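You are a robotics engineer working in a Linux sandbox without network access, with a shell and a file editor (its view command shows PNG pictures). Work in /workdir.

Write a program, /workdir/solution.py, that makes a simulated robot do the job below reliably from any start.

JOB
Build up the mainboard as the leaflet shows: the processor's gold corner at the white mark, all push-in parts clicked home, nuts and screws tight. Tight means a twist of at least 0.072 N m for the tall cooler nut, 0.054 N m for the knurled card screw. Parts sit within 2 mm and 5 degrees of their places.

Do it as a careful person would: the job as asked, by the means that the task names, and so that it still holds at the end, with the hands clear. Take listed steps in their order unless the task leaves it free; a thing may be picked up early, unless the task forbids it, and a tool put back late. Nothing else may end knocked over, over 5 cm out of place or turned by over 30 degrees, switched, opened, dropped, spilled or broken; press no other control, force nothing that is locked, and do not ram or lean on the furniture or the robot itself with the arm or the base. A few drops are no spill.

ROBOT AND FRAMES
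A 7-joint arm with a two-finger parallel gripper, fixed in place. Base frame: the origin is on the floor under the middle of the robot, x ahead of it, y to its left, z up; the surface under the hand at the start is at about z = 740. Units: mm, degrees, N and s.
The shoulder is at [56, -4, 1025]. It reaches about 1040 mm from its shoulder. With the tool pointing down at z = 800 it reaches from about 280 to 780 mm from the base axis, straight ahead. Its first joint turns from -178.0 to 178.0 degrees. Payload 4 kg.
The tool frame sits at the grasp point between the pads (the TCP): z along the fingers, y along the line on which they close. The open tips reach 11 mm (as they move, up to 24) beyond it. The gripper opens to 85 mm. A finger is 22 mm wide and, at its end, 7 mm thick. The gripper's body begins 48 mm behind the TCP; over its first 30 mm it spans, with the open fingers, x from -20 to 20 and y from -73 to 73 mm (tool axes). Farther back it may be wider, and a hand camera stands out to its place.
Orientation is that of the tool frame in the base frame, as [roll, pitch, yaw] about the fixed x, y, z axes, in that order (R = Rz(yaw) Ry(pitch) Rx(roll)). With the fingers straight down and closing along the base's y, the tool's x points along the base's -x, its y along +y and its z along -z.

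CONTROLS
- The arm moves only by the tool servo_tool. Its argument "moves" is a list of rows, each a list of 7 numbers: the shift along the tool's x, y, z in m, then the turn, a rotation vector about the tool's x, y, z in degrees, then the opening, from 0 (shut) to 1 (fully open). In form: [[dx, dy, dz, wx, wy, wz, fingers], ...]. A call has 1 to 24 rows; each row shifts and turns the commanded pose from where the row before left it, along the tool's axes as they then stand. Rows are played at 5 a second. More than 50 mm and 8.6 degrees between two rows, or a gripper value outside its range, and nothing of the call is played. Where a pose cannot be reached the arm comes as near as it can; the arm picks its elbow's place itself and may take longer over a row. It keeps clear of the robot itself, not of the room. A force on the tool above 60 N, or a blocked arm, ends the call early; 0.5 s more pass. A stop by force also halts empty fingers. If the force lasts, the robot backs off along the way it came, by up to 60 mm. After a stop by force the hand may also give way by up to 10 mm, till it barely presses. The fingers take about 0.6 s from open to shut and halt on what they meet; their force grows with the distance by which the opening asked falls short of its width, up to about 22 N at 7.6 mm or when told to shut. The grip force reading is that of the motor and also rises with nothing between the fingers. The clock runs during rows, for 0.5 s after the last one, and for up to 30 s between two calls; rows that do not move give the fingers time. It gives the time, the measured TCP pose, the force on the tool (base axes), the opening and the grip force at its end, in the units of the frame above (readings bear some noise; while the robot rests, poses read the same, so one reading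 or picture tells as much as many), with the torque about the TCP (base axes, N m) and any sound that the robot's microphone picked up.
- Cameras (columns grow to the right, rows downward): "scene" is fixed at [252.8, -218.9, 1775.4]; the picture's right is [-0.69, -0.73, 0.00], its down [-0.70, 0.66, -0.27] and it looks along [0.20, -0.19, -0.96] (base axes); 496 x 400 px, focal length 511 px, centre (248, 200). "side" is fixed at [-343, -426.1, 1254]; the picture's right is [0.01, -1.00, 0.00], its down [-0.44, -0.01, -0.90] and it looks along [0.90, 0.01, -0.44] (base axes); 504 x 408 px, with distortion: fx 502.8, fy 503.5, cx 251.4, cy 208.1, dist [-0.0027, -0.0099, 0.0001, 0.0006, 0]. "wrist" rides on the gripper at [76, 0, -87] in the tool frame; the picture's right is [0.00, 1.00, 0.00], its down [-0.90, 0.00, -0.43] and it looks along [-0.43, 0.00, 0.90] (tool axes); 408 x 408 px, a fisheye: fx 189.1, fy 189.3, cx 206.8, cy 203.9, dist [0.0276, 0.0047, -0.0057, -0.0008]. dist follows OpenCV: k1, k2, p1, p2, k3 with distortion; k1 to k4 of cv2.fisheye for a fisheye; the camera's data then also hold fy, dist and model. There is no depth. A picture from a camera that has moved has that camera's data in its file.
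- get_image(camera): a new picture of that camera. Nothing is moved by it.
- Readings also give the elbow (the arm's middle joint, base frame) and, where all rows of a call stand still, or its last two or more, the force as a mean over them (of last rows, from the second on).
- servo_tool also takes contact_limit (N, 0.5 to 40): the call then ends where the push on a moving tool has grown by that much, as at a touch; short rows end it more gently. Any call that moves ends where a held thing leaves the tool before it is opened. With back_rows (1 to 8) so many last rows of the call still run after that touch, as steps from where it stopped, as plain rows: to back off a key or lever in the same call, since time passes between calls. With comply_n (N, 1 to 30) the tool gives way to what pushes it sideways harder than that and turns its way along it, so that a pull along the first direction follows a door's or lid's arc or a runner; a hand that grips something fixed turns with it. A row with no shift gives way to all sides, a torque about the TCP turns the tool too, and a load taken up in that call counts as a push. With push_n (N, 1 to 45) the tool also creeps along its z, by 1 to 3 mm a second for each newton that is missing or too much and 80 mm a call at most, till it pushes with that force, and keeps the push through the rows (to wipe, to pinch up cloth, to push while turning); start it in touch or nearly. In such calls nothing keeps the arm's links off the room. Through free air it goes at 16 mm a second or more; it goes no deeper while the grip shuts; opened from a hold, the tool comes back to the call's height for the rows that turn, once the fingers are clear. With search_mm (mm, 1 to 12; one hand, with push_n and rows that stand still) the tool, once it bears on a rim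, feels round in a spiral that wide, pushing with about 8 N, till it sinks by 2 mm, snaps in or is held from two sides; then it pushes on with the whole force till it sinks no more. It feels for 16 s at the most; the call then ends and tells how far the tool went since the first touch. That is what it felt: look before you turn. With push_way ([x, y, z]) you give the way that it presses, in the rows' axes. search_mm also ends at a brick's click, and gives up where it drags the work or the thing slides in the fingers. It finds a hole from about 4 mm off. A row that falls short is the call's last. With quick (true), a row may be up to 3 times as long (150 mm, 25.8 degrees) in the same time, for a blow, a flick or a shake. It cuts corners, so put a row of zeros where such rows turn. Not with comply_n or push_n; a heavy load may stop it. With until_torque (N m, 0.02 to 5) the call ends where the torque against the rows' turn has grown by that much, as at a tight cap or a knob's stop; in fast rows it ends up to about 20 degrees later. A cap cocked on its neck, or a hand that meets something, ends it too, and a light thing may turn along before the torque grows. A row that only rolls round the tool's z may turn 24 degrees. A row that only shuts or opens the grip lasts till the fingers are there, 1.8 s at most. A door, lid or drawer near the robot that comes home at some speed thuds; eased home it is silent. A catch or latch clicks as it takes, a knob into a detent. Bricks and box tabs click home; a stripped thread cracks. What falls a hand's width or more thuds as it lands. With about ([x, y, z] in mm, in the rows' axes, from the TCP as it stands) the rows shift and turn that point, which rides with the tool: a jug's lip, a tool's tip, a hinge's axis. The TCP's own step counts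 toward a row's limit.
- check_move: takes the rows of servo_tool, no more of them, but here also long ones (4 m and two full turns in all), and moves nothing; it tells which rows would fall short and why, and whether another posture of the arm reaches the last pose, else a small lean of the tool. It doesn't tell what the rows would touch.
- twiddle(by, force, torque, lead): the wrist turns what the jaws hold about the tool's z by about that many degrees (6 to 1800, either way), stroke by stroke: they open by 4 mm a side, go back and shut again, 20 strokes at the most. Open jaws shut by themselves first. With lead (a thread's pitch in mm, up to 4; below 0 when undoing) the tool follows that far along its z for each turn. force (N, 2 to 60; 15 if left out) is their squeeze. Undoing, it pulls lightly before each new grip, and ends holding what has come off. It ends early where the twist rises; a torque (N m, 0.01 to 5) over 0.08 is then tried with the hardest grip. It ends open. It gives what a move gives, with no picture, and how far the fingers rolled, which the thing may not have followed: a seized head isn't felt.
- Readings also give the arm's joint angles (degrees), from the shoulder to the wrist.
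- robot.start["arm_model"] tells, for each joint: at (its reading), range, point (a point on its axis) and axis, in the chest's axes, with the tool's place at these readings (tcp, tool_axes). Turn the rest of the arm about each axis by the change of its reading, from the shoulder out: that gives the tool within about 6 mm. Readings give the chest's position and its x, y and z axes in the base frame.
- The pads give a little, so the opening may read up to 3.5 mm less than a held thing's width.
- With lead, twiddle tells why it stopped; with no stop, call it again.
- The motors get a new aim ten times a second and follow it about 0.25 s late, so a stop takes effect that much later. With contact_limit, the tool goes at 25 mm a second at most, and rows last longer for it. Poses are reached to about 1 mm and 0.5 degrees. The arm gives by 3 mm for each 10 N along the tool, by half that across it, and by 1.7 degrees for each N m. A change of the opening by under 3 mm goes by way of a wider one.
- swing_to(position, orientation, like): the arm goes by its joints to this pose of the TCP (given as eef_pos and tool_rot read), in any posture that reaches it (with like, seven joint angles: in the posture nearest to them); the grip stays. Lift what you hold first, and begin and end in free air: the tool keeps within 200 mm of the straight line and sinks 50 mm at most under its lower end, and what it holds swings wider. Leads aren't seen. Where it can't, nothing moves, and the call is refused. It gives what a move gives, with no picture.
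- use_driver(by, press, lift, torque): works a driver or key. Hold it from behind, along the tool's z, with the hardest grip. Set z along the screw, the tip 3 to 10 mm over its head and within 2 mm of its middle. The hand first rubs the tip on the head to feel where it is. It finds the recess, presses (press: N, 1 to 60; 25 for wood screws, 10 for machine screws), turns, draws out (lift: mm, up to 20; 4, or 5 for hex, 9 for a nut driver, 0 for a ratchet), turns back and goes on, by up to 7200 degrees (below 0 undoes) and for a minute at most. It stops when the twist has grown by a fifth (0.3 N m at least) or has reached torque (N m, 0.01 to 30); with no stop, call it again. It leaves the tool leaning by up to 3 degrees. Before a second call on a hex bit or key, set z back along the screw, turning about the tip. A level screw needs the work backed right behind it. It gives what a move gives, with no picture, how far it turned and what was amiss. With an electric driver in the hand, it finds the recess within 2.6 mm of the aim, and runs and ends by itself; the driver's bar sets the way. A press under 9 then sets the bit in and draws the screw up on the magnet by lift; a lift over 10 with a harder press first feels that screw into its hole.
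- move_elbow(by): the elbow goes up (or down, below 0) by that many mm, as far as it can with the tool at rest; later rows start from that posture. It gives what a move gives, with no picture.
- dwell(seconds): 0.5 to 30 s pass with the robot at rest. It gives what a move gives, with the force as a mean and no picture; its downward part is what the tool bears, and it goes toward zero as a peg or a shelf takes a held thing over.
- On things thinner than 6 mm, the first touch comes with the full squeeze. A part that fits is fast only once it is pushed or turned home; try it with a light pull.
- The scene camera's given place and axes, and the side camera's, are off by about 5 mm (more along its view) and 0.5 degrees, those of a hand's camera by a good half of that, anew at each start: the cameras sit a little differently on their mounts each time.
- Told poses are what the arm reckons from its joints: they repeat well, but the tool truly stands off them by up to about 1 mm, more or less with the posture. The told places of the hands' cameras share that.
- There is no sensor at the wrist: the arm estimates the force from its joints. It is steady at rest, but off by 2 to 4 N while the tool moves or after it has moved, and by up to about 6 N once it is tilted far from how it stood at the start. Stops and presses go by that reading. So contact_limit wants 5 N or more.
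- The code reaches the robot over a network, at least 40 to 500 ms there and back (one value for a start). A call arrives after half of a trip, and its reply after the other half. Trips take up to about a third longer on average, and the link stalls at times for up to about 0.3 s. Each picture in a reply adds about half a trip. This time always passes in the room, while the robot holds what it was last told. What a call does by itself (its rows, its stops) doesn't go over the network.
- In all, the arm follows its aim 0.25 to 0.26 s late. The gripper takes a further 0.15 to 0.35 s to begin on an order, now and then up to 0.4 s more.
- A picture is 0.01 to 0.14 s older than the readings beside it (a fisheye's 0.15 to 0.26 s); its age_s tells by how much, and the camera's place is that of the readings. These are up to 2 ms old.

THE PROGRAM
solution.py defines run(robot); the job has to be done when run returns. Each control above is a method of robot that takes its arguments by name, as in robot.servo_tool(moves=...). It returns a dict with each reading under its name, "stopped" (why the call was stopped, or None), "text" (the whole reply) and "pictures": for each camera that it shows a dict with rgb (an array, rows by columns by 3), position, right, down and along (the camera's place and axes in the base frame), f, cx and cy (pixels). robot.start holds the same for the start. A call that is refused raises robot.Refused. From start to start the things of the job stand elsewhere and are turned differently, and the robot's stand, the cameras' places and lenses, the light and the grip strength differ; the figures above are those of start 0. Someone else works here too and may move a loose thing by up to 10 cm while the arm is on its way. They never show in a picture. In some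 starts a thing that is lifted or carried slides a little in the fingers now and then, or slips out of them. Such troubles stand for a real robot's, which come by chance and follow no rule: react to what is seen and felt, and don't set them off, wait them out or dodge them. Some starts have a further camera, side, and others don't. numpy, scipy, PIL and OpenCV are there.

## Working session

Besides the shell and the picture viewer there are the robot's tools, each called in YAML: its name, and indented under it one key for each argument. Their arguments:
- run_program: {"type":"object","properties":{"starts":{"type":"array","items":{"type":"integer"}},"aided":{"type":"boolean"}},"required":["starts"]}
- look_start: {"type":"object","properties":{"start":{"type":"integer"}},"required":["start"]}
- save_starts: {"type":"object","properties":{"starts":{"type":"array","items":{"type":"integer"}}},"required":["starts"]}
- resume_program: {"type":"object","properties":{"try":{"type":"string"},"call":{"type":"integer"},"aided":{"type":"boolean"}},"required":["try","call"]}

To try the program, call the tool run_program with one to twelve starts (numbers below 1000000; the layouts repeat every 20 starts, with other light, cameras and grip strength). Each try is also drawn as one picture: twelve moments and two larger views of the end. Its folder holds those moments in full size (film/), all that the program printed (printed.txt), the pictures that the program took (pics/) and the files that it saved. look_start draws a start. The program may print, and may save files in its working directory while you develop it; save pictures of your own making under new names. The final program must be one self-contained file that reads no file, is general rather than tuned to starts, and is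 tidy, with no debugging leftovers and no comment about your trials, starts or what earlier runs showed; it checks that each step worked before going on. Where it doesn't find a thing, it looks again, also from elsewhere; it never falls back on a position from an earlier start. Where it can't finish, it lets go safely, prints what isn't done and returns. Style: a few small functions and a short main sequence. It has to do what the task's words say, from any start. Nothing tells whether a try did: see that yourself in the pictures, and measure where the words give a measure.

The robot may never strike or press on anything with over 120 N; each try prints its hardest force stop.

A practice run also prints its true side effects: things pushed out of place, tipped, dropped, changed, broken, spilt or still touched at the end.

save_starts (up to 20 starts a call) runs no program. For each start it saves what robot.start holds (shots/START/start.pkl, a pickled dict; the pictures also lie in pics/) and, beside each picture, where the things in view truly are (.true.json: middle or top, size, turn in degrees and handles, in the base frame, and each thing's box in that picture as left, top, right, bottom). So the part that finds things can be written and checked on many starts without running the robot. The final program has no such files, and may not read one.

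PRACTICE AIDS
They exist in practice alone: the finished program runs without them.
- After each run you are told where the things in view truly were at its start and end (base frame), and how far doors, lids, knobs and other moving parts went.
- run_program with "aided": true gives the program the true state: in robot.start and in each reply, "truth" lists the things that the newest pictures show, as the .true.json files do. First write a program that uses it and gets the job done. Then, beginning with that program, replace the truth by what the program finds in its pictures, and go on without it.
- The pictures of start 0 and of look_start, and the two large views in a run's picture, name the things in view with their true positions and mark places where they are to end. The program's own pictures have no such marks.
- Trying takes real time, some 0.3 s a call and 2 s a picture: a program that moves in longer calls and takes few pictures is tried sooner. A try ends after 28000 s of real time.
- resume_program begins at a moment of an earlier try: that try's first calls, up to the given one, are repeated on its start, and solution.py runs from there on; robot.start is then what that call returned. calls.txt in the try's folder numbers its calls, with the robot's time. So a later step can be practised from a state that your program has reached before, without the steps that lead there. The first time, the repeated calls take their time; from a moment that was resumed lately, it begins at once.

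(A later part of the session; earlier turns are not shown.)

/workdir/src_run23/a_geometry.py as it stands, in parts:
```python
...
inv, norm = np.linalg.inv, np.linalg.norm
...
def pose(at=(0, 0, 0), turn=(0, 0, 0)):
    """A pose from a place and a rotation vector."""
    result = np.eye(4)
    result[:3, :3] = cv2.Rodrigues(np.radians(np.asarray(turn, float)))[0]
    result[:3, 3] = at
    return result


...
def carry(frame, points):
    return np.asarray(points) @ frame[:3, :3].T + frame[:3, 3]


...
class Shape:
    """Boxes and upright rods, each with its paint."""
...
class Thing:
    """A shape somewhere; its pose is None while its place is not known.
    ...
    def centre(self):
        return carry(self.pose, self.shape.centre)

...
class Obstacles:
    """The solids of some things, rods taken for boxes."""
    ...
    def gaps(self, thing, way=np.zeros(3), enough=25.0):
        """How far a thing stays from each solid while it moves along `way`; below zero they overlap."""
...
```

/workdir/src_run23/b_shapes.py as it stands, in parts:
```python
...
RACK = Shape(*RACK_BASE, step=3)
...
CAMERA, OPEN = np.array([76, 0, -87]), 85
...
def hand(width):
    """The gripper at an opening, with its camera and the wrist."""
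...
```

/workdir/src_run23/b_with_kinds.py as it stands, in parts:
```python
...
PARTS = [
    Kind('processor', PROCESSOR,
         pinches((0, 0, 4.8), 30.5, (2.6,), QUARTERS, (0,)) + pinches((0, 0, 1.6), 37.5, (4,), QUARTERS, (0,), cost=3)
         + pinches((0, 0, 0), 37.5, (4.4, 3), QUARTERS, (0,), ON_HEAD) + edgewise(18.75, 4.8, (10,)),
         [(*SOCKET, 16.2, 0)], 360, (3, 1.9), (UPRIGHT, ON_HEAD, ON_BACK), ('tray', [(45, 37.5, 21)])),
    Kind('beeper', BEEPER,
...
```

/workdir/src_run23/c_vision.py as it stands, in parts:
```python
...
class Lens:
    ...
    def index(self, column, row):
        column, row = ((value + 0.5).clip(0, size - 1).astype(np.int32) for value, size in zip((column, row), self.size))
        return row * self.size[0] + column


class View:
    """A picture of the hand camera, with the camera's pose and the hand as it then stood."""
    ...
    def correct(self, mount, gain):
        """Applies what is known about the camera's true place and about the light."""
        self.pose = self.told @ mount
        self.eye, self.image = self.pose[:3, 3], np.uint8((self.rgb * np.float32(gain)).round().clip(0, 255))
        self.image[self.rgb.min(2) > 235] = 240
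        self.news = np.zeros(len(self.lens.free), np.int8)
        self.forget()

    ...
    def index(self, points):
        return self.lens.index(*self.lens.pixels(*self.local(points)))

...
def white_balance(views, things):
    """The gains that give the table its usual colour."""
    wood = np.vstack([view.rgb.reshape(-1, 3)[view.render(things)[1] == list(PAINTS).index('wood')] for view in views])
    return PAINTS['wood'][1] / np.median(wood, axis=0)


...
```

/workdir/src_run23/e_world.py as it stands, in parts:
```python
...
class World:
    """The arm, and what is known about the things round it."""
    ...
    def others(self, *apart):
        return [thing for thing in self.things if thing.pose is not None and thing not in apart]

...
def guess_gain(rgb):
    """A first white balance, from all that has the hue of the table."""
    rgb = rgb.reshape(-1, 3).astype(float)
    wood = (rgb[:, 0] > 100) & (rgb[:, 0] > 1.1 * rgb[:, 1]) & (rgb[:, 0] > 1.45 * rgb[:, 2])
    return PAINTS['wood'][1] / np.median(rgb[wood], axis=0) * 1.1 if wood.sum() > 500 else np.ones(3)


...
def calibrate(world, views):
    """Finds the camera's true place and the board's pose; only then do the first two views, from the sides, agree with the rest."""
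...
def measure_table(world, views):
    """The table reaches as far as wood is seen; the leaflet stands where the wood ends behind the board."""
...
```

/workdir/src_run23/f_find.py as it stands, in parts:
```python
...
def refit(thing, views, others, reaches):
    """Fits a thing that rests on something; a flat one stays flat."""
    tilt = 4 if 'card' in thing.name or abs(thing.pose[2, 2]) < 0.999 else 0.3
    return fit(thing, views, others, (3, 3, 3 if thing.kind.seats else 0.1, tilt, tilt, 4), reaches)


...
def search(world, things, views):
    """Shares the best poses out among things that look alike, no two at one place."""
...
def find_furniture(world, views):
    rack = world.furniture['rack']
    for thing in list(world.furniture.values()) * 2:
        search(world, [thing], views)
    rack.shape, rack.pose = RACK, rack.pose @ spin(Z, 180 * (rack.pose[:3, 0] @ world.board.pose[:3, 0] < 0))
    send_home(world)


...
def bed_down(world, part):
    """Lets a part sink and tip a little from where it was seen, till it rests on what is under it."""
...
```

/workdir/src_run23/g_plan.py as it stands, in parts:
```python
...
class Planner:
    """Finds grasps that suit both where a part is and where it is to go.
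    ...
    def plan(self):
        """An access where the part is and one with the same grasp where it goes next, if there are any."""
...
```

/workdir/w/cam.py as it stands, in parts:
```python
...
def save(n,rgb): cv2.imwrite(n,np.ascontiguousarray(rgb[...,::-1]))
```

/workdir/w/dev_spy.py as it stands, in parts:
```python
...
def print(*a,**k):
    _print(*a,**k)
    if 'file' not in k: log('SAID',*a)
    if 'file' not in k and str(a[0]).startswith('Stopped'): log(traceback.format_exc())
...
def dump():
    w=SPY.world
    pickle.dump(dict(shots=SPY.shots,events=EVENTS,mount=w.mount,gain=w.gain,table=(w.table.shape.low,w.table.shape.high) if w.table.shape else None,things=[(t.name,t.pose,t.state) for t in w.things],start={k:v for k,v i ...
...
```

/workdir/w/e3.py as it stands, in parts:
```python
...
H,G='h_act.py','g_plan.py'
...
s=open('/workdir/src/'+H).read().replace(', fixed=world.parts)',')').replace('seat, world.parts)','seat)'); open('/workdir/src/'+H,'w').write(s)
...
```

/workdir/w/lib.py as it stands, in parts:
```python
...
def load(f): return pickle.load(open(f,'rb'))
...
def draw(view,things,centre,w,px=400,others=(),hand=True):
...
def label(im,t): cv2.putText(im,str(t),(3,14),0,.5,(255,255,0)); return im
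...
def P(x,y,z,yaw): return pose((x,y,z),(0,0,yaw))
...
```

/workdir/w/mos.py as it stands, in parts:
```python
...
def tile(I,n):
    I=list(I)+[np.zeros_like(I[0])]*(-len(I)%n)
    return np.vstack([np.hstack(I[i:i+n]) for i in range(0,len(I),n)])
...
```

View /workdir/runs/023_start148/film.png

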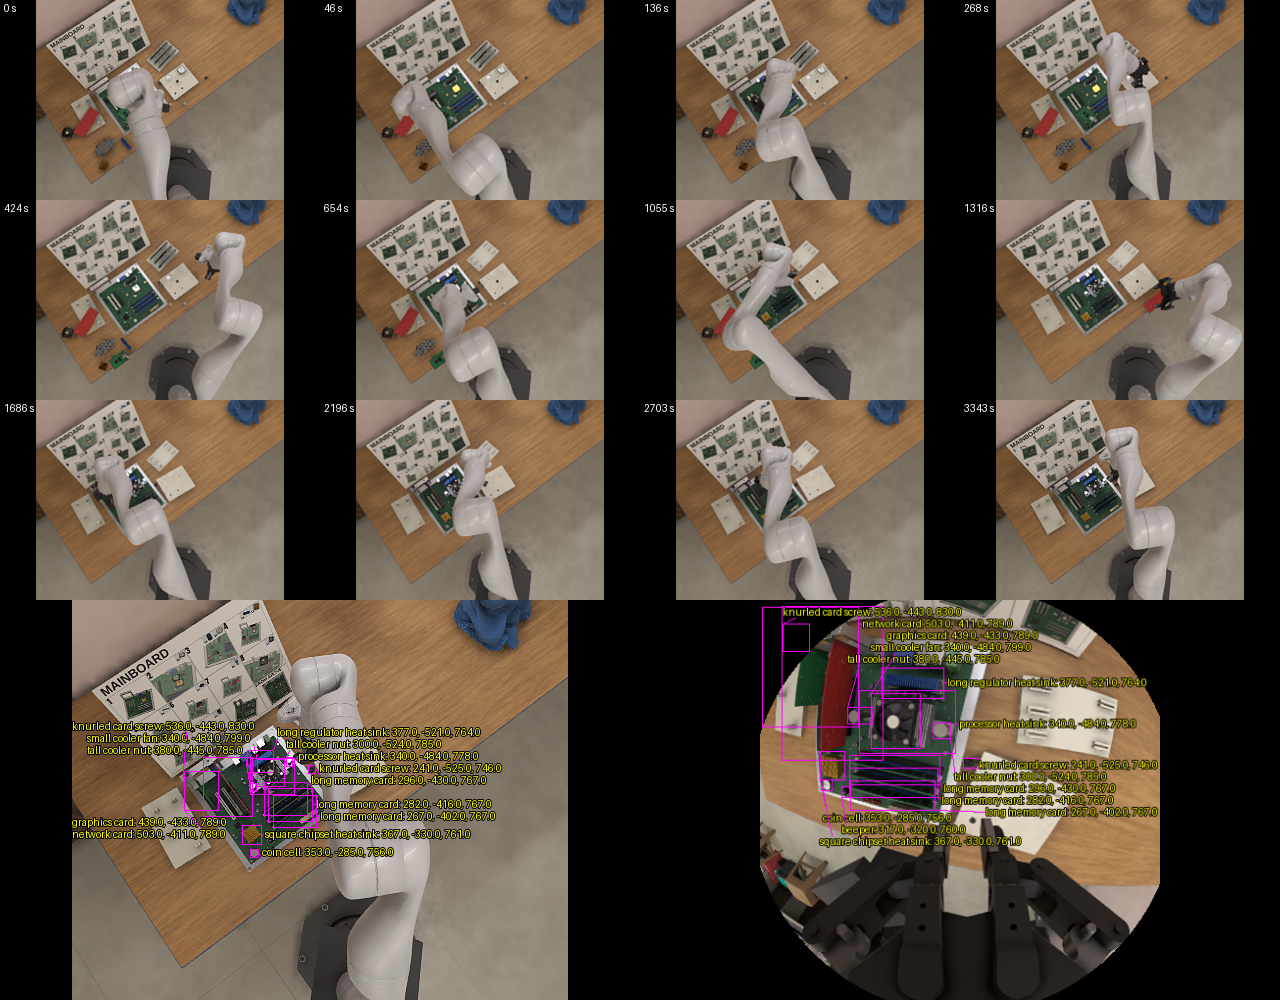

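```bash
cd /workdir/w; export OMP_NUM_THREADS=1 OPENBLAS_NUM_THREADS=1; sed -n 1,135p ../src/c_vision.py | grep -v "^$" | sed -n 28,130p; cat > pv.py <<'E'
from lib import *
import json,os
class Pics:
    def __init__(s,run):
        s.dir=glob.glob(f'/workdir/runs/*{run}')[-1]; s.ids=sorted(int(f.split('/')[-1].split('_')[0]) for f in glob.glob(s.dir+'/pics/*_wrist.png'))
        s.T={int(l.split()[0]):float(l.split()[1]) for l in open(s.dir+'/calls.txt') if l[0].isdigit()}
        p0=s.pic(0); T0=pose((354.9,-294.9,1036.4)); s.V={}
        C=np.eye(4); C[:3,:3]=np.array([[0,1,0],[-0.9042,0,-0.4272],[-0.4272,0,0.9042]]).T; C[:3,3]=CAMERA; s.C=C
        st=load(glob.glob('/workdir/runs/022_start132/rec.pkl')[0])['start']; st=dict(st,pictures={'wrist':p0})
        class F: start=st
        s.w=World(F)
    def pic(s,i):
        p=json.load(open(f'{s.dir}/pics/{i:03d}_wrist.json')); p['rgb']=cv2.imread(f'{s.dir}/pics/{i:03d}_wrist.png')[:,:,::-1].copy(); return p
    def tcp(s,i):
        p=json.load(open(f'{s.dir}/pics/{i:03d}_wrist.json')); T=np.eye(4); T[:3,:3]=np.array([p['right'],p['down'],p['along']]).T; T[:3,3]=p['position']; return T@inv(s.C)
    def view(s,i,width=85):
        if (i,width) not in s.V: s.V[i,width]=View(s.pic(i),Thing('hand',hand(width),s.tcp(i)),s.w.lens,s.w.mount,s.w.gain)
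        return s.V[i,width]
    def setup(s,proc):
        w=s.w; f=f'/workdir/w/pv{s.dir[-3:]}.pkl'
        if os.path.exists(f):
            d=load(f); w.mount,w.gain=d['mount'],d['gain']; lo,hi=d['table']; w.table.shape=Shape(('wood',False,lo[0],hi[0]),step=20); w.furniture['rack'].shape=RACK
            for t,p in zip(w.things,d['poses']): t.pose=p
            w.level=w.board.pose[2,3]; return w
        w.gain=guess_gain(s.pic(s.ids[1])['rgb']); V=[s.view(i) for i in s.ids[1:16]]
        B=pose((*proc,740),-135*Z); w.board.pose=B@pose((-52,-28,0))
        calibrate(w,V[1:11]); measure_table(w,V[:11]); w.gain=white_balance(V[:11],[w.board,w.table])
        for v in V: v.correct(w.mount,w.gain)
        find_furniture(w,V)
        pickle.dump(dict(mount=w.mount,gain=w.gain,table=(w.table.shape.low,w.table.shape.high),poses=[t.pose for t in w.things]),open(f,'wb')); return w
    def seat(s,upto):
        for p,(x,y,z,a) in list(zip(s.w.parts,[q for k in PARTS for q in k.seats]))[:upto]: p.pose=s.w.board.pose@pose((x,y,z),a*Z); p.state='seated'
    def trace(s,t0):
        B=inv(s.w.board.pose); out=[]
        for i in s.ids:
            if s.T.get(i,0)>=t0: T=B@s.tcp(i); out.append((i,s.T[i],T[:3,3],T[:3,2]))
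        return out
PROC={'147':(411,-484),'148':(340,-485),'150':(375,-378)}
if __name__=='__main__':
    n=sys.argv[1]; P=Pics('023_start'+n); w=P.setup(PROC[n]); first=[(inv(w.board.pose)@P.tcp(i))[:3,3] for i in P.ids[2:16]]; k=0
    print({k:carry(inv(w.board.pose),t.centre()).round() for k,t in w.furniture.items()})
    for i,t,p,z in P.trace(float(sys.argv[2])):
        if min(norm(p-q) for q in first)<4: k+=1; continue
        print(f'(survey {k}) '*(k>0)+f'#{i} t{t:.0f}',p.round(0).astype(int).tolist(),z.round(1).tolist() ,end=' | '); k=0
E
python3 pv.py 148 1500 > /tmp/a148.txt & python3 pv.py 150 1400 > /tmp/a150.txt; wait; cat /tmp/a148.txt; echo; echo; cat /tmp/a150.txt
```

```text
        radii = angles * np.polyval([*picture['dist'][::-1], 1], angles ** 2)
        self.scale = np.polyfit(np.cos(angles), radii / np.sin(angles), 4).tolist()
        pixels = np.indices(self.size).T.reshape(-1, 2)
        self.free = ((pixels > 3) & (pixels < np.subtract(self.size, 4))).all(1) & (norm(pixels - self.middle, axis=1) < self.size[0] / 2)
        flat = (pixels[self.free] - self.middle) / self.focal
        angle = np.interp(norm(flat, axis=1), radii, angles)
        self.rays = np.c_[unit(flat) * np.sin(angle)[:, None], np.cos(angle)]
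    def pixels(self, x, y, z):
        """The column and the row that show a point in the camera's frame."""
        distance = np.sqrt(x * x + y * y + z * z)
        cosine, scale = z / distance, self.scale[0]
        for factor in self.scale[1:]:
            scale = scale * cosine + factor
        scale = scale / (distance * (z > 0) + 1e-3)
        return x * scale * self.focal[0] + self.middle[0], y * scale * self.focal[1] + self.middle[1]
    def index(self, column, row):
        column, row = ((value + 0.5).clip(0, size - 1).astype(np.int32) for value, size in zip((column, row), self.size))
        return row * self.size[0] + column
class View:
    """A picture of the hand camera, with the camera's pose and the hand as it then stood."""
    def __init__(self, picture, hand, lens, mount, gain):
        self.rgb, self.hand, self.lens, self.told = picture['rgb'][:lens.size[1]].copy(), hand, lens, pose(picture['position'])
        left, _, right = np.linalg.svd(np.array([picture['right'], picture['down'], picture['along']]).T)
        self.told[:3, :3] = left @ right
        self.correct(mount, gain)
    def correct(self, mount, gain):
        """Applies what is known about the camera's true place and about the light."""
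        self.pose = self.told @ mount
        self.eye, self.image = self.pose[:3, 3], np.uint8((self.rgb * np.float32(gain)).round().clip(0, 255))
        self.image[self.rgb.min(2) > 235] = 240
        self.news = np.zeros(len(self.lens.free), np.int8)
        self.forget()
    def forget(self):
        self.layers, self.scene, self.depth, self.paint = {}, None, None, None
    def local(self, points):
        return np.moveaxis((points - self.eye) @ self.pose[:3, :3], -1, 0)
    def project(self, points):
        return np.stack(self.lens.pixels(*self.local(points)), -1)
    def index(self, points):
        return self.lens.index(*self.lens.pixels(*self.local(points)))
    def shows(self, point):
        return self.lens.free[self.index(point)] and self.index(point) not in self.layer(self.hand)[0]
    def layer(self, thing):
        """The pixels that a thing covers, with their distances and paints."""
        key = thing.shape, thing.pose.tobytes()
        if key not in self.layers:
            distance, paint = cast([thing], self.eye, self.lens.rays @ self.pose[:3, :3].T)
            met = paint >= 0
            self.layers[key] = np.int32(np.flatnonzero(self.lens.free)[met]), np.float16(distance[met].clip(0, 1e4)), np.int8(paint[met])
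        return self.layers[key]
    def render(self, things):
        """For each pixel the distance and the paint that these things would give; what the hand hides is at distance 0."""
        scene = [(thing.shape, thing.pose.tobytes()) for thing in things]
        if scene != self.scene:
            self.scene, self.depth, self.paint = scene, self.lens.free * np.float16(1e4), 0 * self.news
            self.depth[self.layer(self.hand)[0]] = 0
            for where, distance, paints in map(self.layer, things):
                first = distance < self.depth[where]
                self.depth[where[first]], self.paint[where[first]] = distance[first], paints[first]
        return self.depth, self.paint
    def meets(self, thing, others, rays):
        """For each ray the distance to what it meets first and its paint."""
        (depth, paint), (distance, own), where = self.render(others), cast([thing], self.eye, rays), self.index(self.eye + rays)
        front = distance < np.where(thing.shape is PADS, 1e4, depth[where] + distance / 100)
        return np.where(front, distance, depth[where]), np.where(front, own, paint[where])
    def compare(self, earlier, things, moved):
        """Notes 1 where the picture differs from an earlier one from the same place, -1 where not, and 0 where things were moved."""
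        size, near = self.rgb.shape[:2], np.ones((3, 3), np.uint8)
        depth, points, unknown = self.render(things)[0], np.ones((len(self.news), 3)), np.uint8(0 * self.news)
        points[self.lens.free] = self.lens.rays * depth[self.lens.free, None].clip(1, 2000)
        old = sample(earlier.image, earlier.project(carry(self.pose, points)).reshape(*size, 2))
        old *= np.median(((self.image + 1.0) / (old + 1)).reshape(-1, 3)[depth > 0], axis=0)
        excess = np.maximum(self.image - cv2.dilate(old, near), cv2.erode(old, near) - self.image) - 0.1 * old
        for thing in [self.hand, *moved]:
            unknown[self.layer(thing)[0]] = 1
        unknown = cv2.dilate(unknown.reshape(size), near, iterations=2)
        self.news = np.int8(np.where(excess.max(2) > 6, 1, -1) * (unknown == 0)).ravel()
    def evidence(self, paints, things):
        """For each pixel the distance to these things, and how much better each paint would account for its colour.
        Blurred rims count neither way."""
        depth, paint = self.render(things)
{'tray': array([255., -72.,  10.]), 'rack': array([275.,  93.,   7.]), 'stand': array([-221.,   71.,   15.])}
#559 t1601 [266, -224, 128] [0.2, -0.5, -0.8] | #566 t1612 [291, -286, 37] [0.0, 1.0, 0.0] | #580 t1636 [-54, 18, 118] [-0.0, 0.0, -1.0] | #590 t1655 [246, -68, 107] [0.0, -0.0, -1.0] | #602 t1670 [-117, 135, 142] [-0.0, 0.0, -1.0] | #619 t1699 [166, -19, 106] [0.0, -0.0, -1.0] | #627 t1719 [131, -12, 113] [-0.5, 0.1, -0.8] | #633 t1729 [192, -43, 98] [0.4, -0.4, -0.8] | (survey 14) #685 t1829 [115, -7, 107] [-0.5, 0.1, -0.8] | #691 t1840 [176, -36, 92] [0.4, -0.3, -0.8] | #694 t1843 [157, -11, 93] [-0.2, -0.1, -1.0] | #706 t1878 [115, -6, 123] [-0.5, 0.1, -0.8] | #712 t1885 [177, -36, 93] [0.4, -0.3, -0.8] | #716 t1891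 [157, -11, 93] [-0.2, -0.1, -1.0] | #729 t1920 [115, -7, 124] [-0.5, 0.1, -0.8] | #735 t1928 [176, -36, 93] [0.4, -0.3, -0.8] | #738 t1932 [150, -13, 94] [0.0, -0.0, -1.0] | #751 t1949 [115, -7, 123] [-0.5, 0.1, -0.8] | #757 t1958 [176, -36, 93] [0.4, -0.3, -0.8] | #760 t1968 [156, -11, 91] [-0.2, -0.1, -1.0] | #774 t1997 [116, -7, 124] [-0.5, 0.1, -0.8] | #780 t2030 [177, -37, 93] [0.4, -0.3, -0.8] | (survey 14) #832 t2114 [115, -7, 108] [-0.5, 0.1, -0.8] | #838 t2120 [177, -37, 93] [0.4, -0.3, -0.8] | #841 t2131 [151, -13, 94] [-0.0, 0.0, -1.0] | #854 t2159 [115, -7, 124] [-0.5, 0.1, -0.8] | #860 t2198 [176, -35, 92] [0.4, -0.3, -0.8] | (survey 14) #912 t2279 [116, -7, 108] [-0.5, 0.1, -0.8] | #918 t2291 [177, -36, 93] [0.4, -0.4, -0.8] | #932 t2321 [122, 7, 123] [-0.5, 0.1, -0.8] | #938 t2352 [184, -23, 93] [0.4, -0.4, -0.8] | (survey 14) #989 t2433 [115, -7, 108] [-0.5, 0.1, -0.8] | #996 t2446 [177, -36, 93] [0.4, -0.3, -0.8] | #999 t2450 [157, -10, 93] [-0.2, -0.1, -1.0] | #1011 t2477 [115, -7, 123] [-0.5, 0.1, -0.8] | #1017 t2516 [177, -36, 93] [0.4, -0.3, -0.8] | (survey 14) #1069 t2598 [116, -7, 107] [-0.5, 0.1, -0.8] | #1075 t2610 [177, -37, 92] [0.4, -0.4, -0.8] | #1078 t2614 [159, -3, 95] [0.0, -0.1, -1.0] | #1091 t2666 [115, -6, 123] [-0.5, 0.1, -0.8] | #1097 t2673 [177, -36, 93] [0.4, -0.4, -0.8] | (survey 14) #1149 t2756 [116, -7, 108] [-0.5, 0.1, -0.8] | #1155 t2770 [177, -36, 93] [0.4, -0.3, -0.8] | #1158 t2779 [151, -14, 94] [-0.0, 0.0, -1.0] | #1170 t2826 [116, -7, 124] [-0.5, 0.1, -0.8] | #1176 t2837 [177, -37, 93] [0.4, -0.3, -0.8] | (survey 14) #1228 t2949 [126, 5, 92] [-0.5, 0.1, -0.8] | #1234 t2959 [187, -25, 91] [0.4, -0.3, -0.8] | #1240 t2972 [115, -6, 108] [-0.5, 0.1, -0.8] | #1246 t2978 [177, -36, 93] [0.4, -0.4, -0.8] | #1250 t2994 [163, -3,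 92] [-0.1, -0.1, -1.0] | #1262 t3036 [116, -6, 123] [-0.5, 0.1, -0.8] | #1268 t3059 [176, -36, 93] [0.4, -0.4, -0.8] | (survey 14) #1319 t3165 [22, -4, 141] [-0.5, 0.0, -0.8] | #1322 t3169 [87, -23, 141] [0.5, -0.3, -0.8] | #1325 t3174 [126, -30, 92] [-0.5, 0.1, -0.8] | #1328 t3178 [186, -61, 92] [0.4, -0.4, -0.8] | #1332 t3185 [118, -95, 95] [-0.5, 0.1, -0.8] | #1335 t3192 [174, -129, 95] [0.4, -0.4, -0.8] | #1338 t3195 [116, -94, 94] [-0.5, 0.1, -0.8] | #1341 t3205 [174, -129, 94] [0.4, -0.4, -0.8] | #1344 t3212 [150, -126, 95] [0.0, 0.3, -1.0] | #1356 t3253 [116, -93, 93] [-0.5, 0.1, -0.8] | #1359 t3258 [175, -127, 93] [0.4, -0.4, -0.8] | 

{'tray': array([292., -52.,  10.]), 'rack': array([251.,  97.,   7.]), 'stand': array([-222.,   50.,   15.])}
#543 t1434 [318, -206, 51] [0.3, 0.0, -0.9] | #554 t1453 [249, -204, 128] [-0.5, 0.3, -0.8] | #557 t1458 [269, -223, 128] [0.3, -0.5, -0.8] | #565 t1470 [-287, -288, 29] [0.2, 1.0, 0.0] | #579 t1510 [-108, 55, 119] [-0.0, 0.3, -1.0] | #593 t1536 [292, -285, 37] [0.0, 1.0, 0.0] | #608 t1564 [-54, 17, 118] [-0.0, 0.0, -1.0] | #619 t1578 [282, -49, 108] [-0.0, -0.0, -1.0] | #630 t1593 [-116, 137, 140] [-0.0, 0.0, -1.0] | #645 t1616 [-147, 125, 215] [-0.5, -0.2, -0.9] | #651 t1631 [-80, 138, 214] [0.5, -0.0, -0.9] | (survey 14) #708 t1736 [-147, 121, 180] [-0.5, -0.2, -0.8] | #714 t1744 [-81, 135, 182] [0.5, -0.0, -0.8] | #717 t1749 [-117, 138, 186] [0.0, -0.0, -1.0] | #731 t1771 [-147, 124, 208] [-0.5, -0.2, -0.9] | #737 t1788 [-81, 137, 208] [0.5, -0.0, -0.9] | (survey 14) #793 t1890 [-148, 121, 182] [-0.5, -0.2, -0.8] | #799 t1896 [-81, 135, 181] [0.5, -0.0, -0.8] | #802 t1901 [-142, 135, 179] [0.4, 0.0, -0.9] | #820 t1937 [-144, 123, 203] [-0.5, -0.2, -0.8] | #826 t1950 [-77, 136, 203] [0.5, -0.0, -0.8] | (survey 14) #881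 t2071 [-147, 122, 182] [-0.5, -0.2, -0.8] | #887 t2084 [-80, 135, 183] [0.5, -0.0, -0.8] | #890 t2087 [-143, 141, 179] [0.4, -0.0, -0.9] | #905 t2133 [-145, 121, 182] [-0.5, -0.2, -0.8] | #911 t2143 [-79, 134, 181] [0.5, -0.0, -0.8] | #915 t2148 [-143, 138, 179] [0.5, 0.0, -0.9] | #930 t2177 [-146, 122, 182] [-0.5, -0.2, -0.8] | #936 t2189 [-80, 136, 182] [0.5, -0.0, -0.8] | #939 t2195 [-140, 146, 180] [0.4, -0.0, -0.9] | #949 t2213 [-115, 137, 141] [0.0, 0.0, -1.0] | #958 t2229 [-116, 138, 141] [-0.0, -0.0, -1.0] | #969 t2251 [-116, 139, 141] [-0.0, -0.0, -1.0] | #972 t2257 [-333, 149, 60] [-0.0, 0.1, -1.0] | #981 t2269 [-358, 125, 96] [-0.4, -0.3, -0.9] | #987 t2278 [-298, 158, 97] [0.5, 0.2, -0.9] | #996 t2302 [-358, 125, 97] [-0.4, -0.3, -0.9] | #1002 t2309 [-298, 158, 97] [0.4, 0.2, -0.9] | #1005 t2321 [-332, 132, 91] [0.0, 0.3, -1.0] | #1016 t2339 [-370, 24, 43] [0.7, 0.7, -0.3] | #1028 t2364 [-377, 11, 99] [-0.3, -0.4, -0.8] | #1034 t2374 [-322, 50, 98] [0.5, 0.2, -0.8] | #1037 t2378 [-355, 38, 102] [0.0, -0.0, -1.0] | #1047 t2410 [-117, 138, 141] [0.0, -0.0, -1.0] | #1057 t2425 [-116, 138, 141] [-0.0, -0.0, -1.0] | #1060 t2431 [-223, 188, 53] [-0.0, -0.0, -1.0] | #1071 t2457 [-246, 172, 99] [-0.5, -0.2, -0.9] | #1077 t2465 [-181, 194, 98] [0.5, 0.1, -0.9] | #1086 t2477 [-247, 171, 98] [-0.5, -0.2, -0.9] | #1093 t2485 [-182, 193, 97] [0.5, 0.1, -0.9] | #1096 t2488 [-217, 191, 101] [-0.0, -0.0, -1.0] | #1106 t2504 [-115, 138, 141] [-0.0, -0.0, -1.0] | #1122 t2540 [-147, 121, 211] [-0.5, -0.2, -0.8] | #1128 t2556 [-81, 134, 211] [0.5, -0.0, -0.8] | (survey 14) #1183 t2676 [-148, 121, 182] [-0.5, -0.2, -0.8] | #1189 t2685 [-81, 135, 181] [0.5, -0.0, -0.8] | #1192 t2694 [-143, 141, 179] [0.5, -0.0, -0.9] | #1207 t2720 [-146, 121, 181] [-0.5, -0.2, -0.8] | #1213 t2735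 [-79, 135, 181] [0.5, -0.0, -0.8] | #1216 t2744 [-139, 145, 180] [0.4, -0.0, -0.9] | #1236 t2779 [-146, 121, 182] [-0.5, -0.2, -0.8] | #1242 t2788 [-79, 134, 182] [0.5, -0.0, -0.8] | #1254 t2802 [-136, 128, 182] [-0.5, -0.2, -0.8] | #1260 t2812 [-70, 139, 182] [0.5, -0.0, -0.8] | #1263 t2816 [-140, 145, 181] [0.4, -0.0, -0.9] | #1278 t2849 [-146, 121, 182] [-0.5, -0.2, -0.8] | #1284 t2884 [-80, 135, 182] [0.5, -0.0, -0.8] | 
```

```bash
cd /workdir/w; export OMP_NUM_THREADS=1 OPENBLAS_NUM_THREADS=1; awk '($1>=628&&$1<=645)||($1>=715&&$1<=731)||($1>=800&&$1<=820)||($1>=937&&$1<=972)||($1>=1045&&$1<=1060)||($1>=1104&&$1<=1122){printf "%s %s %s | ",$1,$2,$4}' ../runs/023_start150/calls.txt; cat > t1.py <<'E'
from pv import *
P=Pics('023_start150'); w=P.setup(PROC['150']); ims=[]
c=carry(w.board.pose,(-115.5,137,92))
for i in (630,645,651,717,731,737,802,820,826,890,939,949,958,969,1047,1057,1106,1122,1128,1284):
    ims.append(label(draw(P.view(i),[],c,45,300),str(i)))
save('t.png',tile(ims,5))
P=Pics('023_start148'); w=P.setup(PROC['148']); ims=[]
c=np.array([241,-525,746.]); print(carry(inv(w.board.pose),c))
for i in (619,627,633,685,691,694,706,712,738,780,841,932,938,1078,1268):
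    ims.append(label(draw(P.view(i),[],c,45,300),str(i)))
save('t2.png',tile(ims,5))
E
python3 t1.py
```

```text
628 1590.6 dwell | 629 1590.9 get_image | 630 1593.3 servo_tool | 631 1594.7 dwell | 632 1594.9 get_image | 633 1597.3 servo_tool | 634 1598.6 dwell | 635 1598.8 get_image | 636 1602.7 servo_tool | 637 1604.0 dwell | 638 1604.2 get_image | 639 1606.5 servo_tool | 640 1607.7 dwell | 641 1608.0 get_image | 642 1613.9 servo_tool | 643 1614.9 servo_tool | 644 1616.2 dwell | 645 1616.5 get_image | 715 1745.7 dwell | 716 1746.0 get_image | 717 1748.6 servo_tool | 718 1749.9 dwell | 719 1750.1 get_image | 720 1754.0 servo_tool | 721 1755.2 dwell | 722 1755.6 get_image | 723 1757.8 servo_tool | 724 1759.0 dwell | 725 1759.2 get_image | 726 1765.2 servo_tool | 727 1766.3 servo_tool | 728 1767.6 dwell | 729 1767.9 get_image | 730 1770.0 servo_tool | 731 1771.2 dwell | 800 1899.1 servo_tool | 801 1900.4 dwell | 802 1900.6 get_image | 803 1903.1 servo_tool | 804 1904.4 dwell | 805 1904.7 get_image | 806 1908.6 servo_tool | 807 1909.8 dwell | 808 1910.1 get_image | 809 1912.2 servo_tool | 810 1913.5 dwell | 811 1913.7 get_image | 812 1919.7 servo_tool | 813 1920.7 servo_tool | 814 1922.0 dwell | 815 1922.2 get_image | 816 1924.3 servo_tool | 817 1925.5 dwell | 818 1925.9 get_image | 819 1936.0 servo_tool | 820 1937.2 dwell | 937 2192.9 swing_to | 938 2193.8 servo_tool | 939 2195.1 dwell | 940 2195.3 get_image | 941 2202.6 servo_tool | 942 2203.9 dwell | 943 2204.1 get_image | 944 2205.6 servo_tool | 945 2206.9 dwell | 946 2207.8 servo_tool | 947 2210.0 servo_tool | 948 2211.3 dwell | 949 2213.0 servo_tool | 950 2214.9 servo_tool | 951 2220.4 servo_tool | 952 2221.5 servo_tool | 953 2222.8 dwell | 954 2223.1 get_image | 955 2224.7 servo_tool | 956 2226.0 dwell | 957 2227.0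 servo_tool | 958 2228.9 servo_tool | 959 2230.1 servo_tool | 960 2231.9 servo_tool | 961 2235.5 swing_to | 962 2239.2 swing_to | 963 2240.1 servo_tool | 964 2241.4 dwell | 965 2241.6 get_image | 966 2242.8 servo_tool | 967 2246.6 swing_to | 968 2250.5 swing_to | 969 2251.4 servo_tool | 970 2252.8 dwell | 971 2253.0 get_image | 972 2256.9 servo_tool | 1045 2391.1 servo_tool | 1046 2392.3 servo_tool | 1047 2409.8 servo_tool | 1048 2411.0 dwell | 1049 2412.0 servo_tool | 1050 2413.5 servo_tool | 1051 2415.3 servo_tool | 1052 2416.6 dwell | 1053 2418.4 servo_tool | 1054 2420.2 servo_tool | 1055 2421.1 servo_tool | 1056 2423.8 servo_tool | 1057 2425.0 dwell | 1058 2425.3 get_image | 1059 2426.4 servo_tool | 1060 2430.6 swing_to | 1104 2501.8 dwell | 1105 2502.1 get_image | 1106 2504.2 servo_tool | 1107 2505.5 dwell | 1108 2505.8 get_image | 1109 2511.8 servo_tool | 1110 2512.8 servo_tool | 1111 2514.0 dwell | 1112 2514.3 get_image | 1113 2516.5 servo_tool | 1114 2517.9 dwell | 1115 2518.2 get_image | 1116 2528.2 servo_tool | 1117 2529.4 dwell | 1118 2529.7 get_image | 1119 2530.8 servo_tool | 1120 2534.9 swing_to | 1121 2538.9 swing_to | 1122 2539.9 servo_tool | [151.02 -12.61   6.18]
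```

View /workdir/w/t.png

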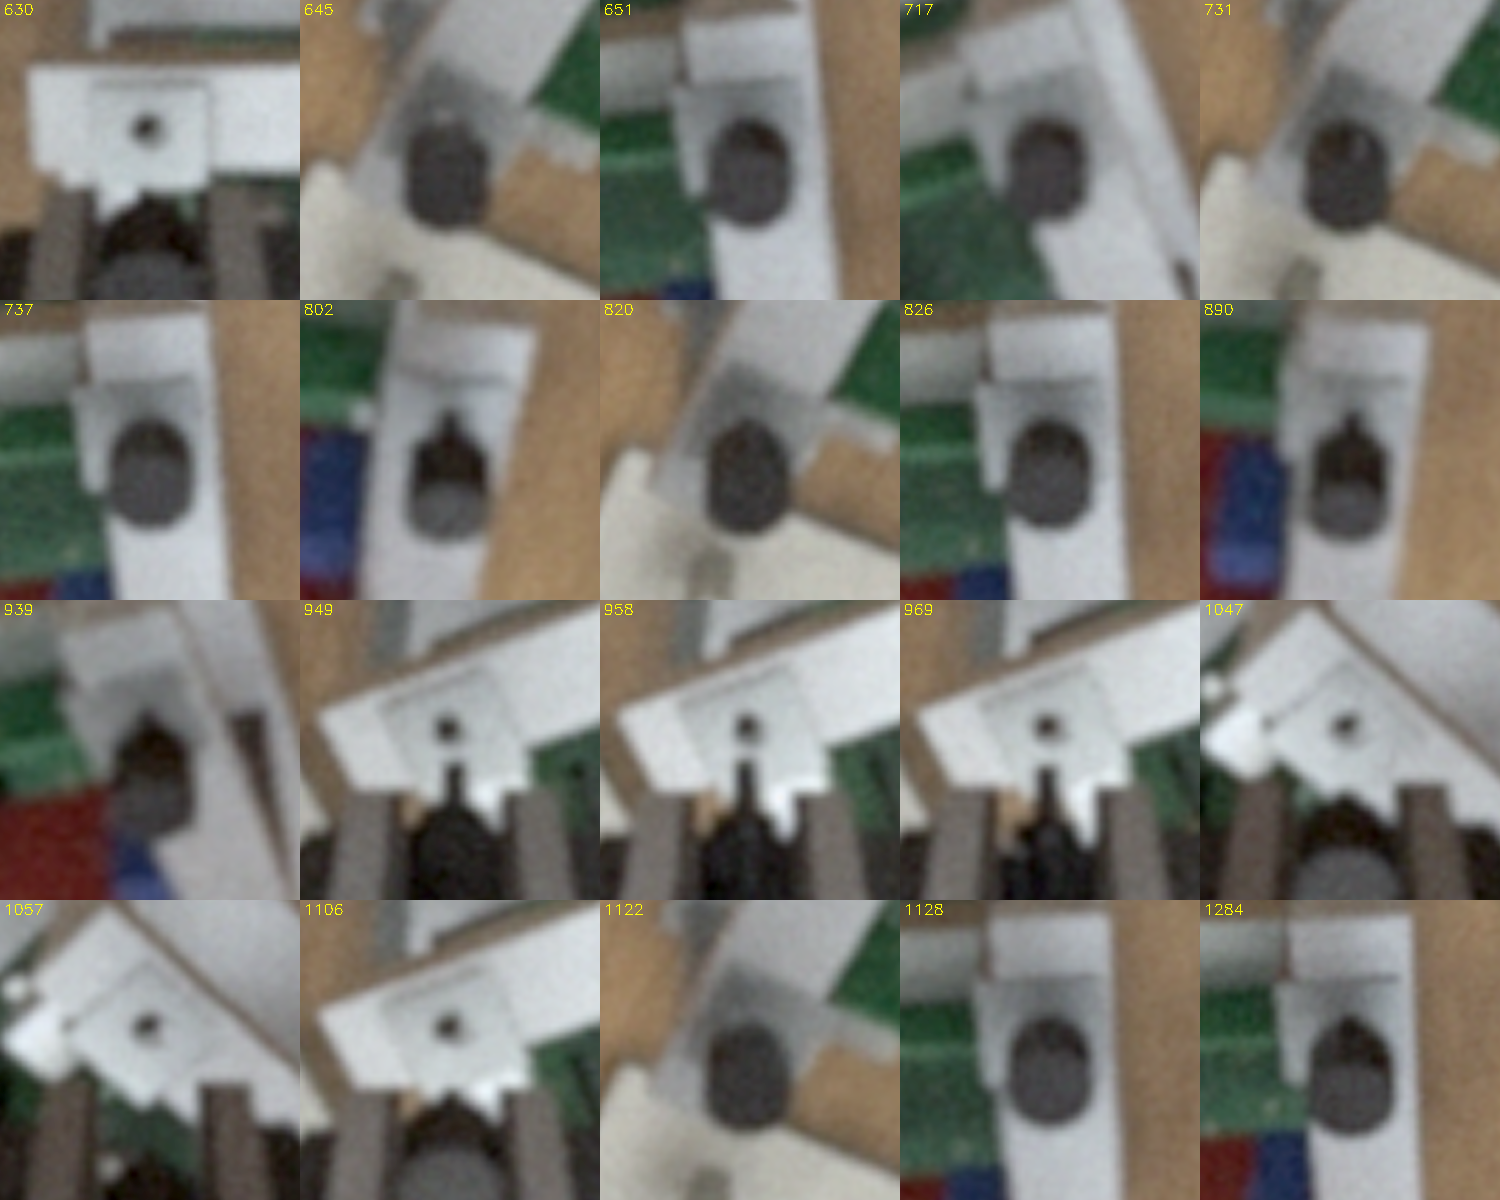

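View /workdir/w/t2.png

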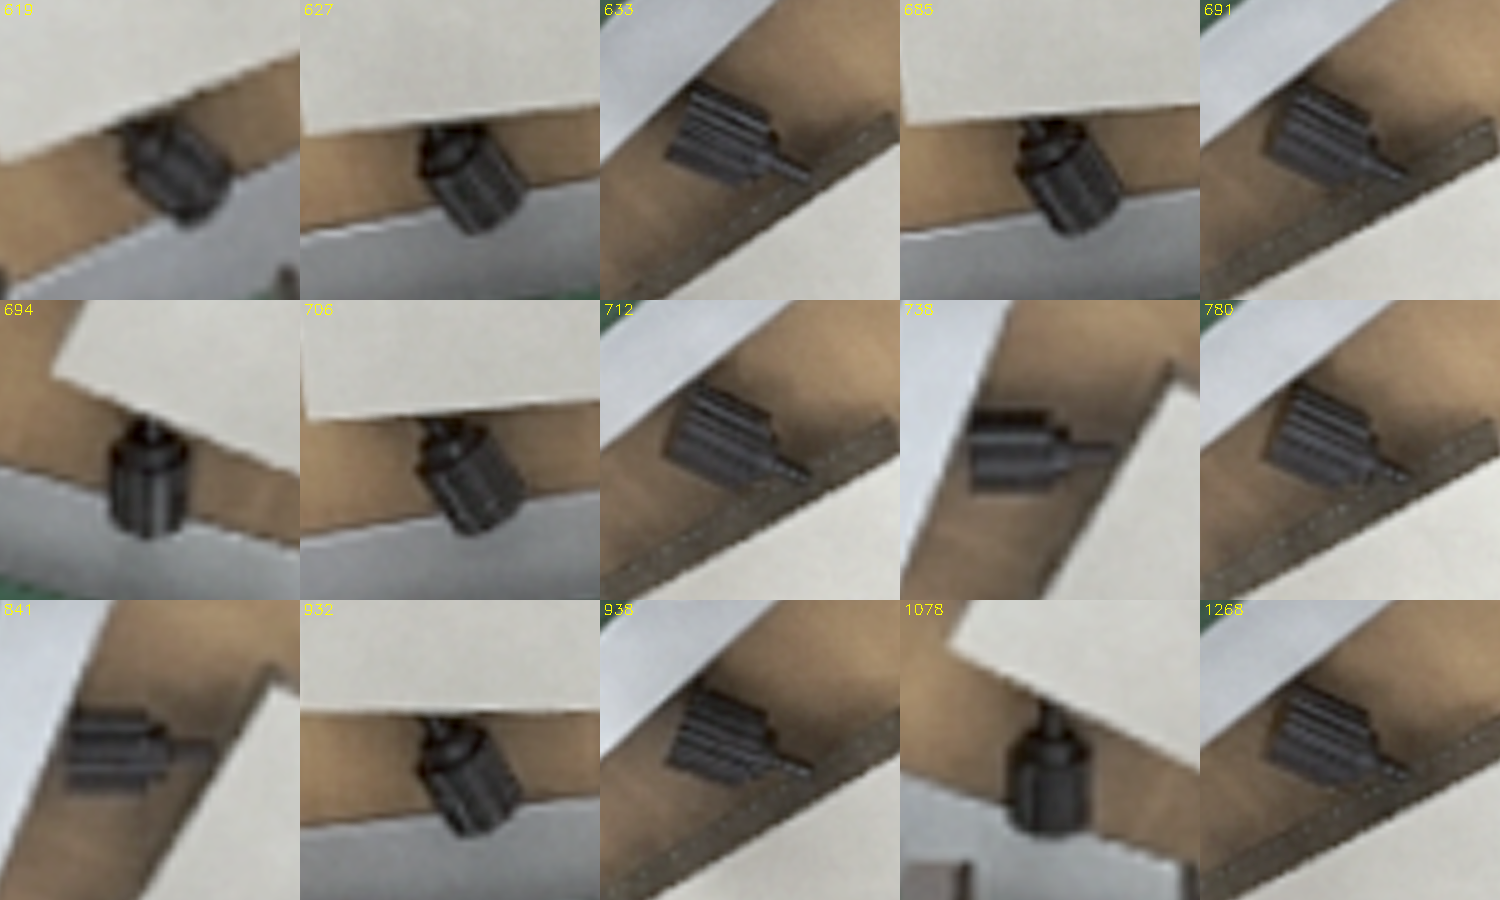

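```bash
cd /workdir/w; export OMP_NUM_THREADS=1 OPENBLAS_NUM_THREADS=1; cat >> pv.py <<'E'
def between_pics(P,a,b):
    C=[l.split() for l in open(P.dir+'/calls.txt') if l[0].isdigit()]; G=[k for k,c in enumerate(C) if c[3]=='get_image']; ids=[i for i in P.ids if i>0]
    i,j=G[ids.index(a)],G[ids.index(b)]
    return f'{a}->{b} (call {C[i][0]}): '+' '.join(f"{C[k][3][:5]}:{float(C[k][1])-float(C[k-1][1]):.1f}" for k in range(i+1,j))
E
cat > t1.py <<'E'
from pv import *
P=Pics('023_start150')
for a,b in ((630,645),(717,731),(802,820),(949,958),(958,969),(1047,1057),(1106,1122)): print(between_pics(P,a,b))
P=Pics('023_start148'); w=P.setup(PROC['148'])
for a,b in ((590,602),(602,619),(694,706),(738,751),(841,854),(918,932),(1078,1091),(1250,1262)): print(between_pics(P,a,b))
P.seat(15); t=w.parts[15]; B=inv(w.board.pose); t.pose=w.board.pose@pose((166,-19,0)); t.state='lost'; t.sought=(t.centre(),)
V=[P.view(i) for i in (627,633,685,691)]
print('tray',(B@w.furniture['tray'].pose).round(2))
th=w.furniture['tray']; print(refit(th,V,w.others(th),(8,4,2,1.5))); print('tray',(B@w.furniture['tray'].pose).round(2))
search(w,[t],V); t.state='loose'; print(t.mark,(B@t.pose).round(2),carry(B,t.centre())); bed_down(w,t); print(carry(B,t.centre()))
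w.arm.shoulder=w.arm.shoulder
for k in range(4):
    pick,put=Planner(w,t,w.board.pose@pose((-54.7,136.9,78)),()).plan()
    O=Obstacles(w.others(t)); g=O.gaps(Thing('',hand(round(pick.opening)),pick.tool)); o=np.argsort(g)[:3]
    print('w',pick.grasp.width,pick.opening,'cost',pick.cost,'tool',carry(B,pick.tool[:3,3]),(B@pick.tool)[:3,2],(B@pick.tool)[:3,1],'hover',carry(B,pick.tool[:3,3]+30*Z-pick.way),[(O.owner[i].name,i-list(O.owner).index(O.owner[i]),g[i].round(1)) for i in o]); t.missed+=(pick.grasp,)
ims=[draw(P.view(i),[t,th,w.board],t.centre(),90,450) for i in (633,694,738)]
save('t2.png',tile(ims,3))
E
python3 t1.py & (python3 pv.py 147 0 | tr '|' '\n' | tail -75 | tr '\n' '|' | cut -c1-5000 > /tmp/a147.txt); wait; cat /tmp/a147.txt
```

```text
630->645 (call 575): servo:1.7 dwell:1.2 servo:1.4 servo:17.5 dwell:1.2 servo:1.0 servo:1.8 servo:1.7 dwell:1.3 servo:1.9 servo:1.8 servo:1.0 servo:3.0 dwell:1.2
717->731 (call 660): servo:1.6 dwell:1.3 servo:2.2 dwell:1.2 servo:1.0 servo:1.7 servo:1.9 dwell:1.3 servo:1.8 servo:1.7 servo:1.0 servo:5.6 dwell:1.3
802->820 (call 744): servo:5.6 dwell:1.2 servo:1.0 servo:2.1 dwell:1.3 servo:1.0 servo:2.0 servo:1.9 dwell:1.2 servo:2.2 servo:1.7 servo:1.2 servo:1.8 swing:2.7 servo:1.0 dwell:1.2
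949->958 (call 888): servo:1.7 dwell:1.3 servo:1.6 servo:11.0 dwell:1.2 servo:1.6 servo:1.4 dwell:1.3
958->969 (call 897): servo:2.0 dwell:1.3 servo:1.7 servo:17.4 dwell:1.3 servo:0.9 servo:1.7 servo:1.5 dwell:1.2
1047->1057 (call 984): servo:1.7 dwell:1.2 servo:1.0 servo:1.4 servo:10.6 dwell:1.3 servo:1.6 servo:1.4 dwell:1.2
1106->1122 (call 1042): servo:1.9 dwell:1.3 servo:1.0 servo:1.2 servo:17.5 dwell:1.2 servo:1.0 servo:1.5 servo:1.8 dwell:1.3 servo:1.8 servo:1.8 servo:0.9 servo:2.7 dwell:1.2
590->602 (call 537): servo:1.4 dwell:1.2 servo:2.2 dwell:1.2 servo:1.7 servo:0.9 servo:2.0 servo:1.8 servo:4.5 dwell:1.3
602->619 (call 548): servo:1.7 dwell:1.3 servo:0.9 servo:1.4 servo:7.1 dwell:1.2 servo:0.9 twidd:60.6 twidd:71.1 twidd:52.7 servo:1.8 servo:0.9 servo:3.8 dwell:1.2
694->706 (call 637): servo:1.5 dwell:1.2 servo:2.3 servo:1.3 servo:1.3 servo:1.0 dwell:1.2 servo:1.7 servo:1.1 servo:3.0 dwell:1.2
738->751 (call 680): servo:1.6 dwell:1.2 servo:0.9 servo:2.4 servo:1.4 servo:1.3 servo:1.1 dwell:1.2 servo:1.8 servo:1.1 servo:4.9 dwell:1.2
841->854 (call 781): servo:1.5 dwell:1.2 servo:0.9 servo:2.4 servo:1.5 servo:1.4 servo:1.6 dwell:1.3 servo:1.7 servo:1.1 servo:5.1 dwell:1.3
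918->932 (call 857): servo:34.4 dwell:1.2 servo:1.0 servo:1.6 servo:1.7 dwell:1.2 servo:0.9 dwell:1.2 servo:1.7 servo:1.4 servo:3.1 dwell:1.2
1078->1091 (call 1014): servo:1.5 dwell:1.2 servo:0.9 servo:2.4 servo:1.3 servo:1.3 servo:0.9 dwell:1.2 servo:1.7 servo:1.2 servo:2.9 dwell:1.2
1250->1262 (call 1183): servo:1.3 dwell:1.2 servo:2.2 servo:1.4 servo:1.3 servo:0.9 dwell:1.2 servo:1.8 servo:1.1 servo:2.9 dwell:1.3
tray [[  1.    -0.    -0.   254.72]
 [  0.     1.     0.   -72.51]
 [  0.    -0.     1.    -0.28]
 [  0.     0.     0.     1.  ]]
0.2027948792987337
tray [[  0.99   0.12   0.   254.  ]
 [ -0.12   0.99  -0.01 -72.64]
 [ -0.     0.01   1.    -0.31]
 [  0.     0.     0.     1.  ]]
0.04747843415661934 [[  0.18  -0.01  -0.98 162.04]
 [ -0.98  -0.    -0.18 -11.69]
 [  0.     1.    -0.01   7.46]
 [  0.     0.     0.     1.  ]] [151.21 -13.62   7.32]
[151.21 -13.62   6.44]
w 12.8 24.8 cost 0.8256817708658283 tool [146.29 -14.47  29.44] [ 0. -0. -1.] [ 0.18 -0.98  0.  ] hover [146.29 -14.41  94.44] [('board', np.int64(2), np.float64(2.3)), ('table', np.int64(0), np.float64(5.3)), ('nut', np.int64(1), np.float64(7.1))]
w 12.8 24.8 cost 3.3256817708658284 tool [146.29 -14.47  29.44] [ 0. -0. -1.] [ 0.18 -0.98  0.  ] hover [146.29 -14.41  94.44] [('board', np.int64(2), np.float64(2.3)), ('table', np.int64(0), np.float64(5.3)), ('nut', np.int64(1), np.float64(7.1))]
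w 12.8 24.8 cost 0.5027977902174918 tool [158.98 -12.2   30.25] [-0.49 -0.09 -0.87] [ 0.18 -0.98  0.  ] hover [176.21  -9.07  90.56] [('table', np.int64(0), np.float64(3.8)), ('board', np.int64(2), np.float64(8.7)), ('tray', np.int64(0), np.float64(11.1))]
w 12.8 24.8 cost 5.825681770865828 tool [146.29 -14.47  29.44] [ 0. -0. -1.] [ 0.18 -0.98  0.  ] hover [146.29 -14.41  94.44] [('board', np.int64(2), np.float64(2.3)), ('table', np.int64(0), np.float64(5.3)), ('nut', np.int64(1), np.float64(7.1))]
{'tray': array([255., -73.,  10.]), 'rack': array([272., 111.,   7.]), 'stand': array([-223.,   50.,   15.])}|Traceback (most recent call last):
  File "/workdir/w/pv.py", line 42, in <module>
    for i,t,p,z in P.trace(float(sys.argv[2])):
                   ~~~~~~~^^^^^^^^^^^^^^^^^^^^
  File "/workdir/w/pv.py", line 36, in trace
    if s.T.get(i,0)>=t0: T=B@s.tcp(i); out.append((i,s.T[i],T[:3,3],T[:3,2]))
                                                     ~~~^^^
KeyError: 0
```

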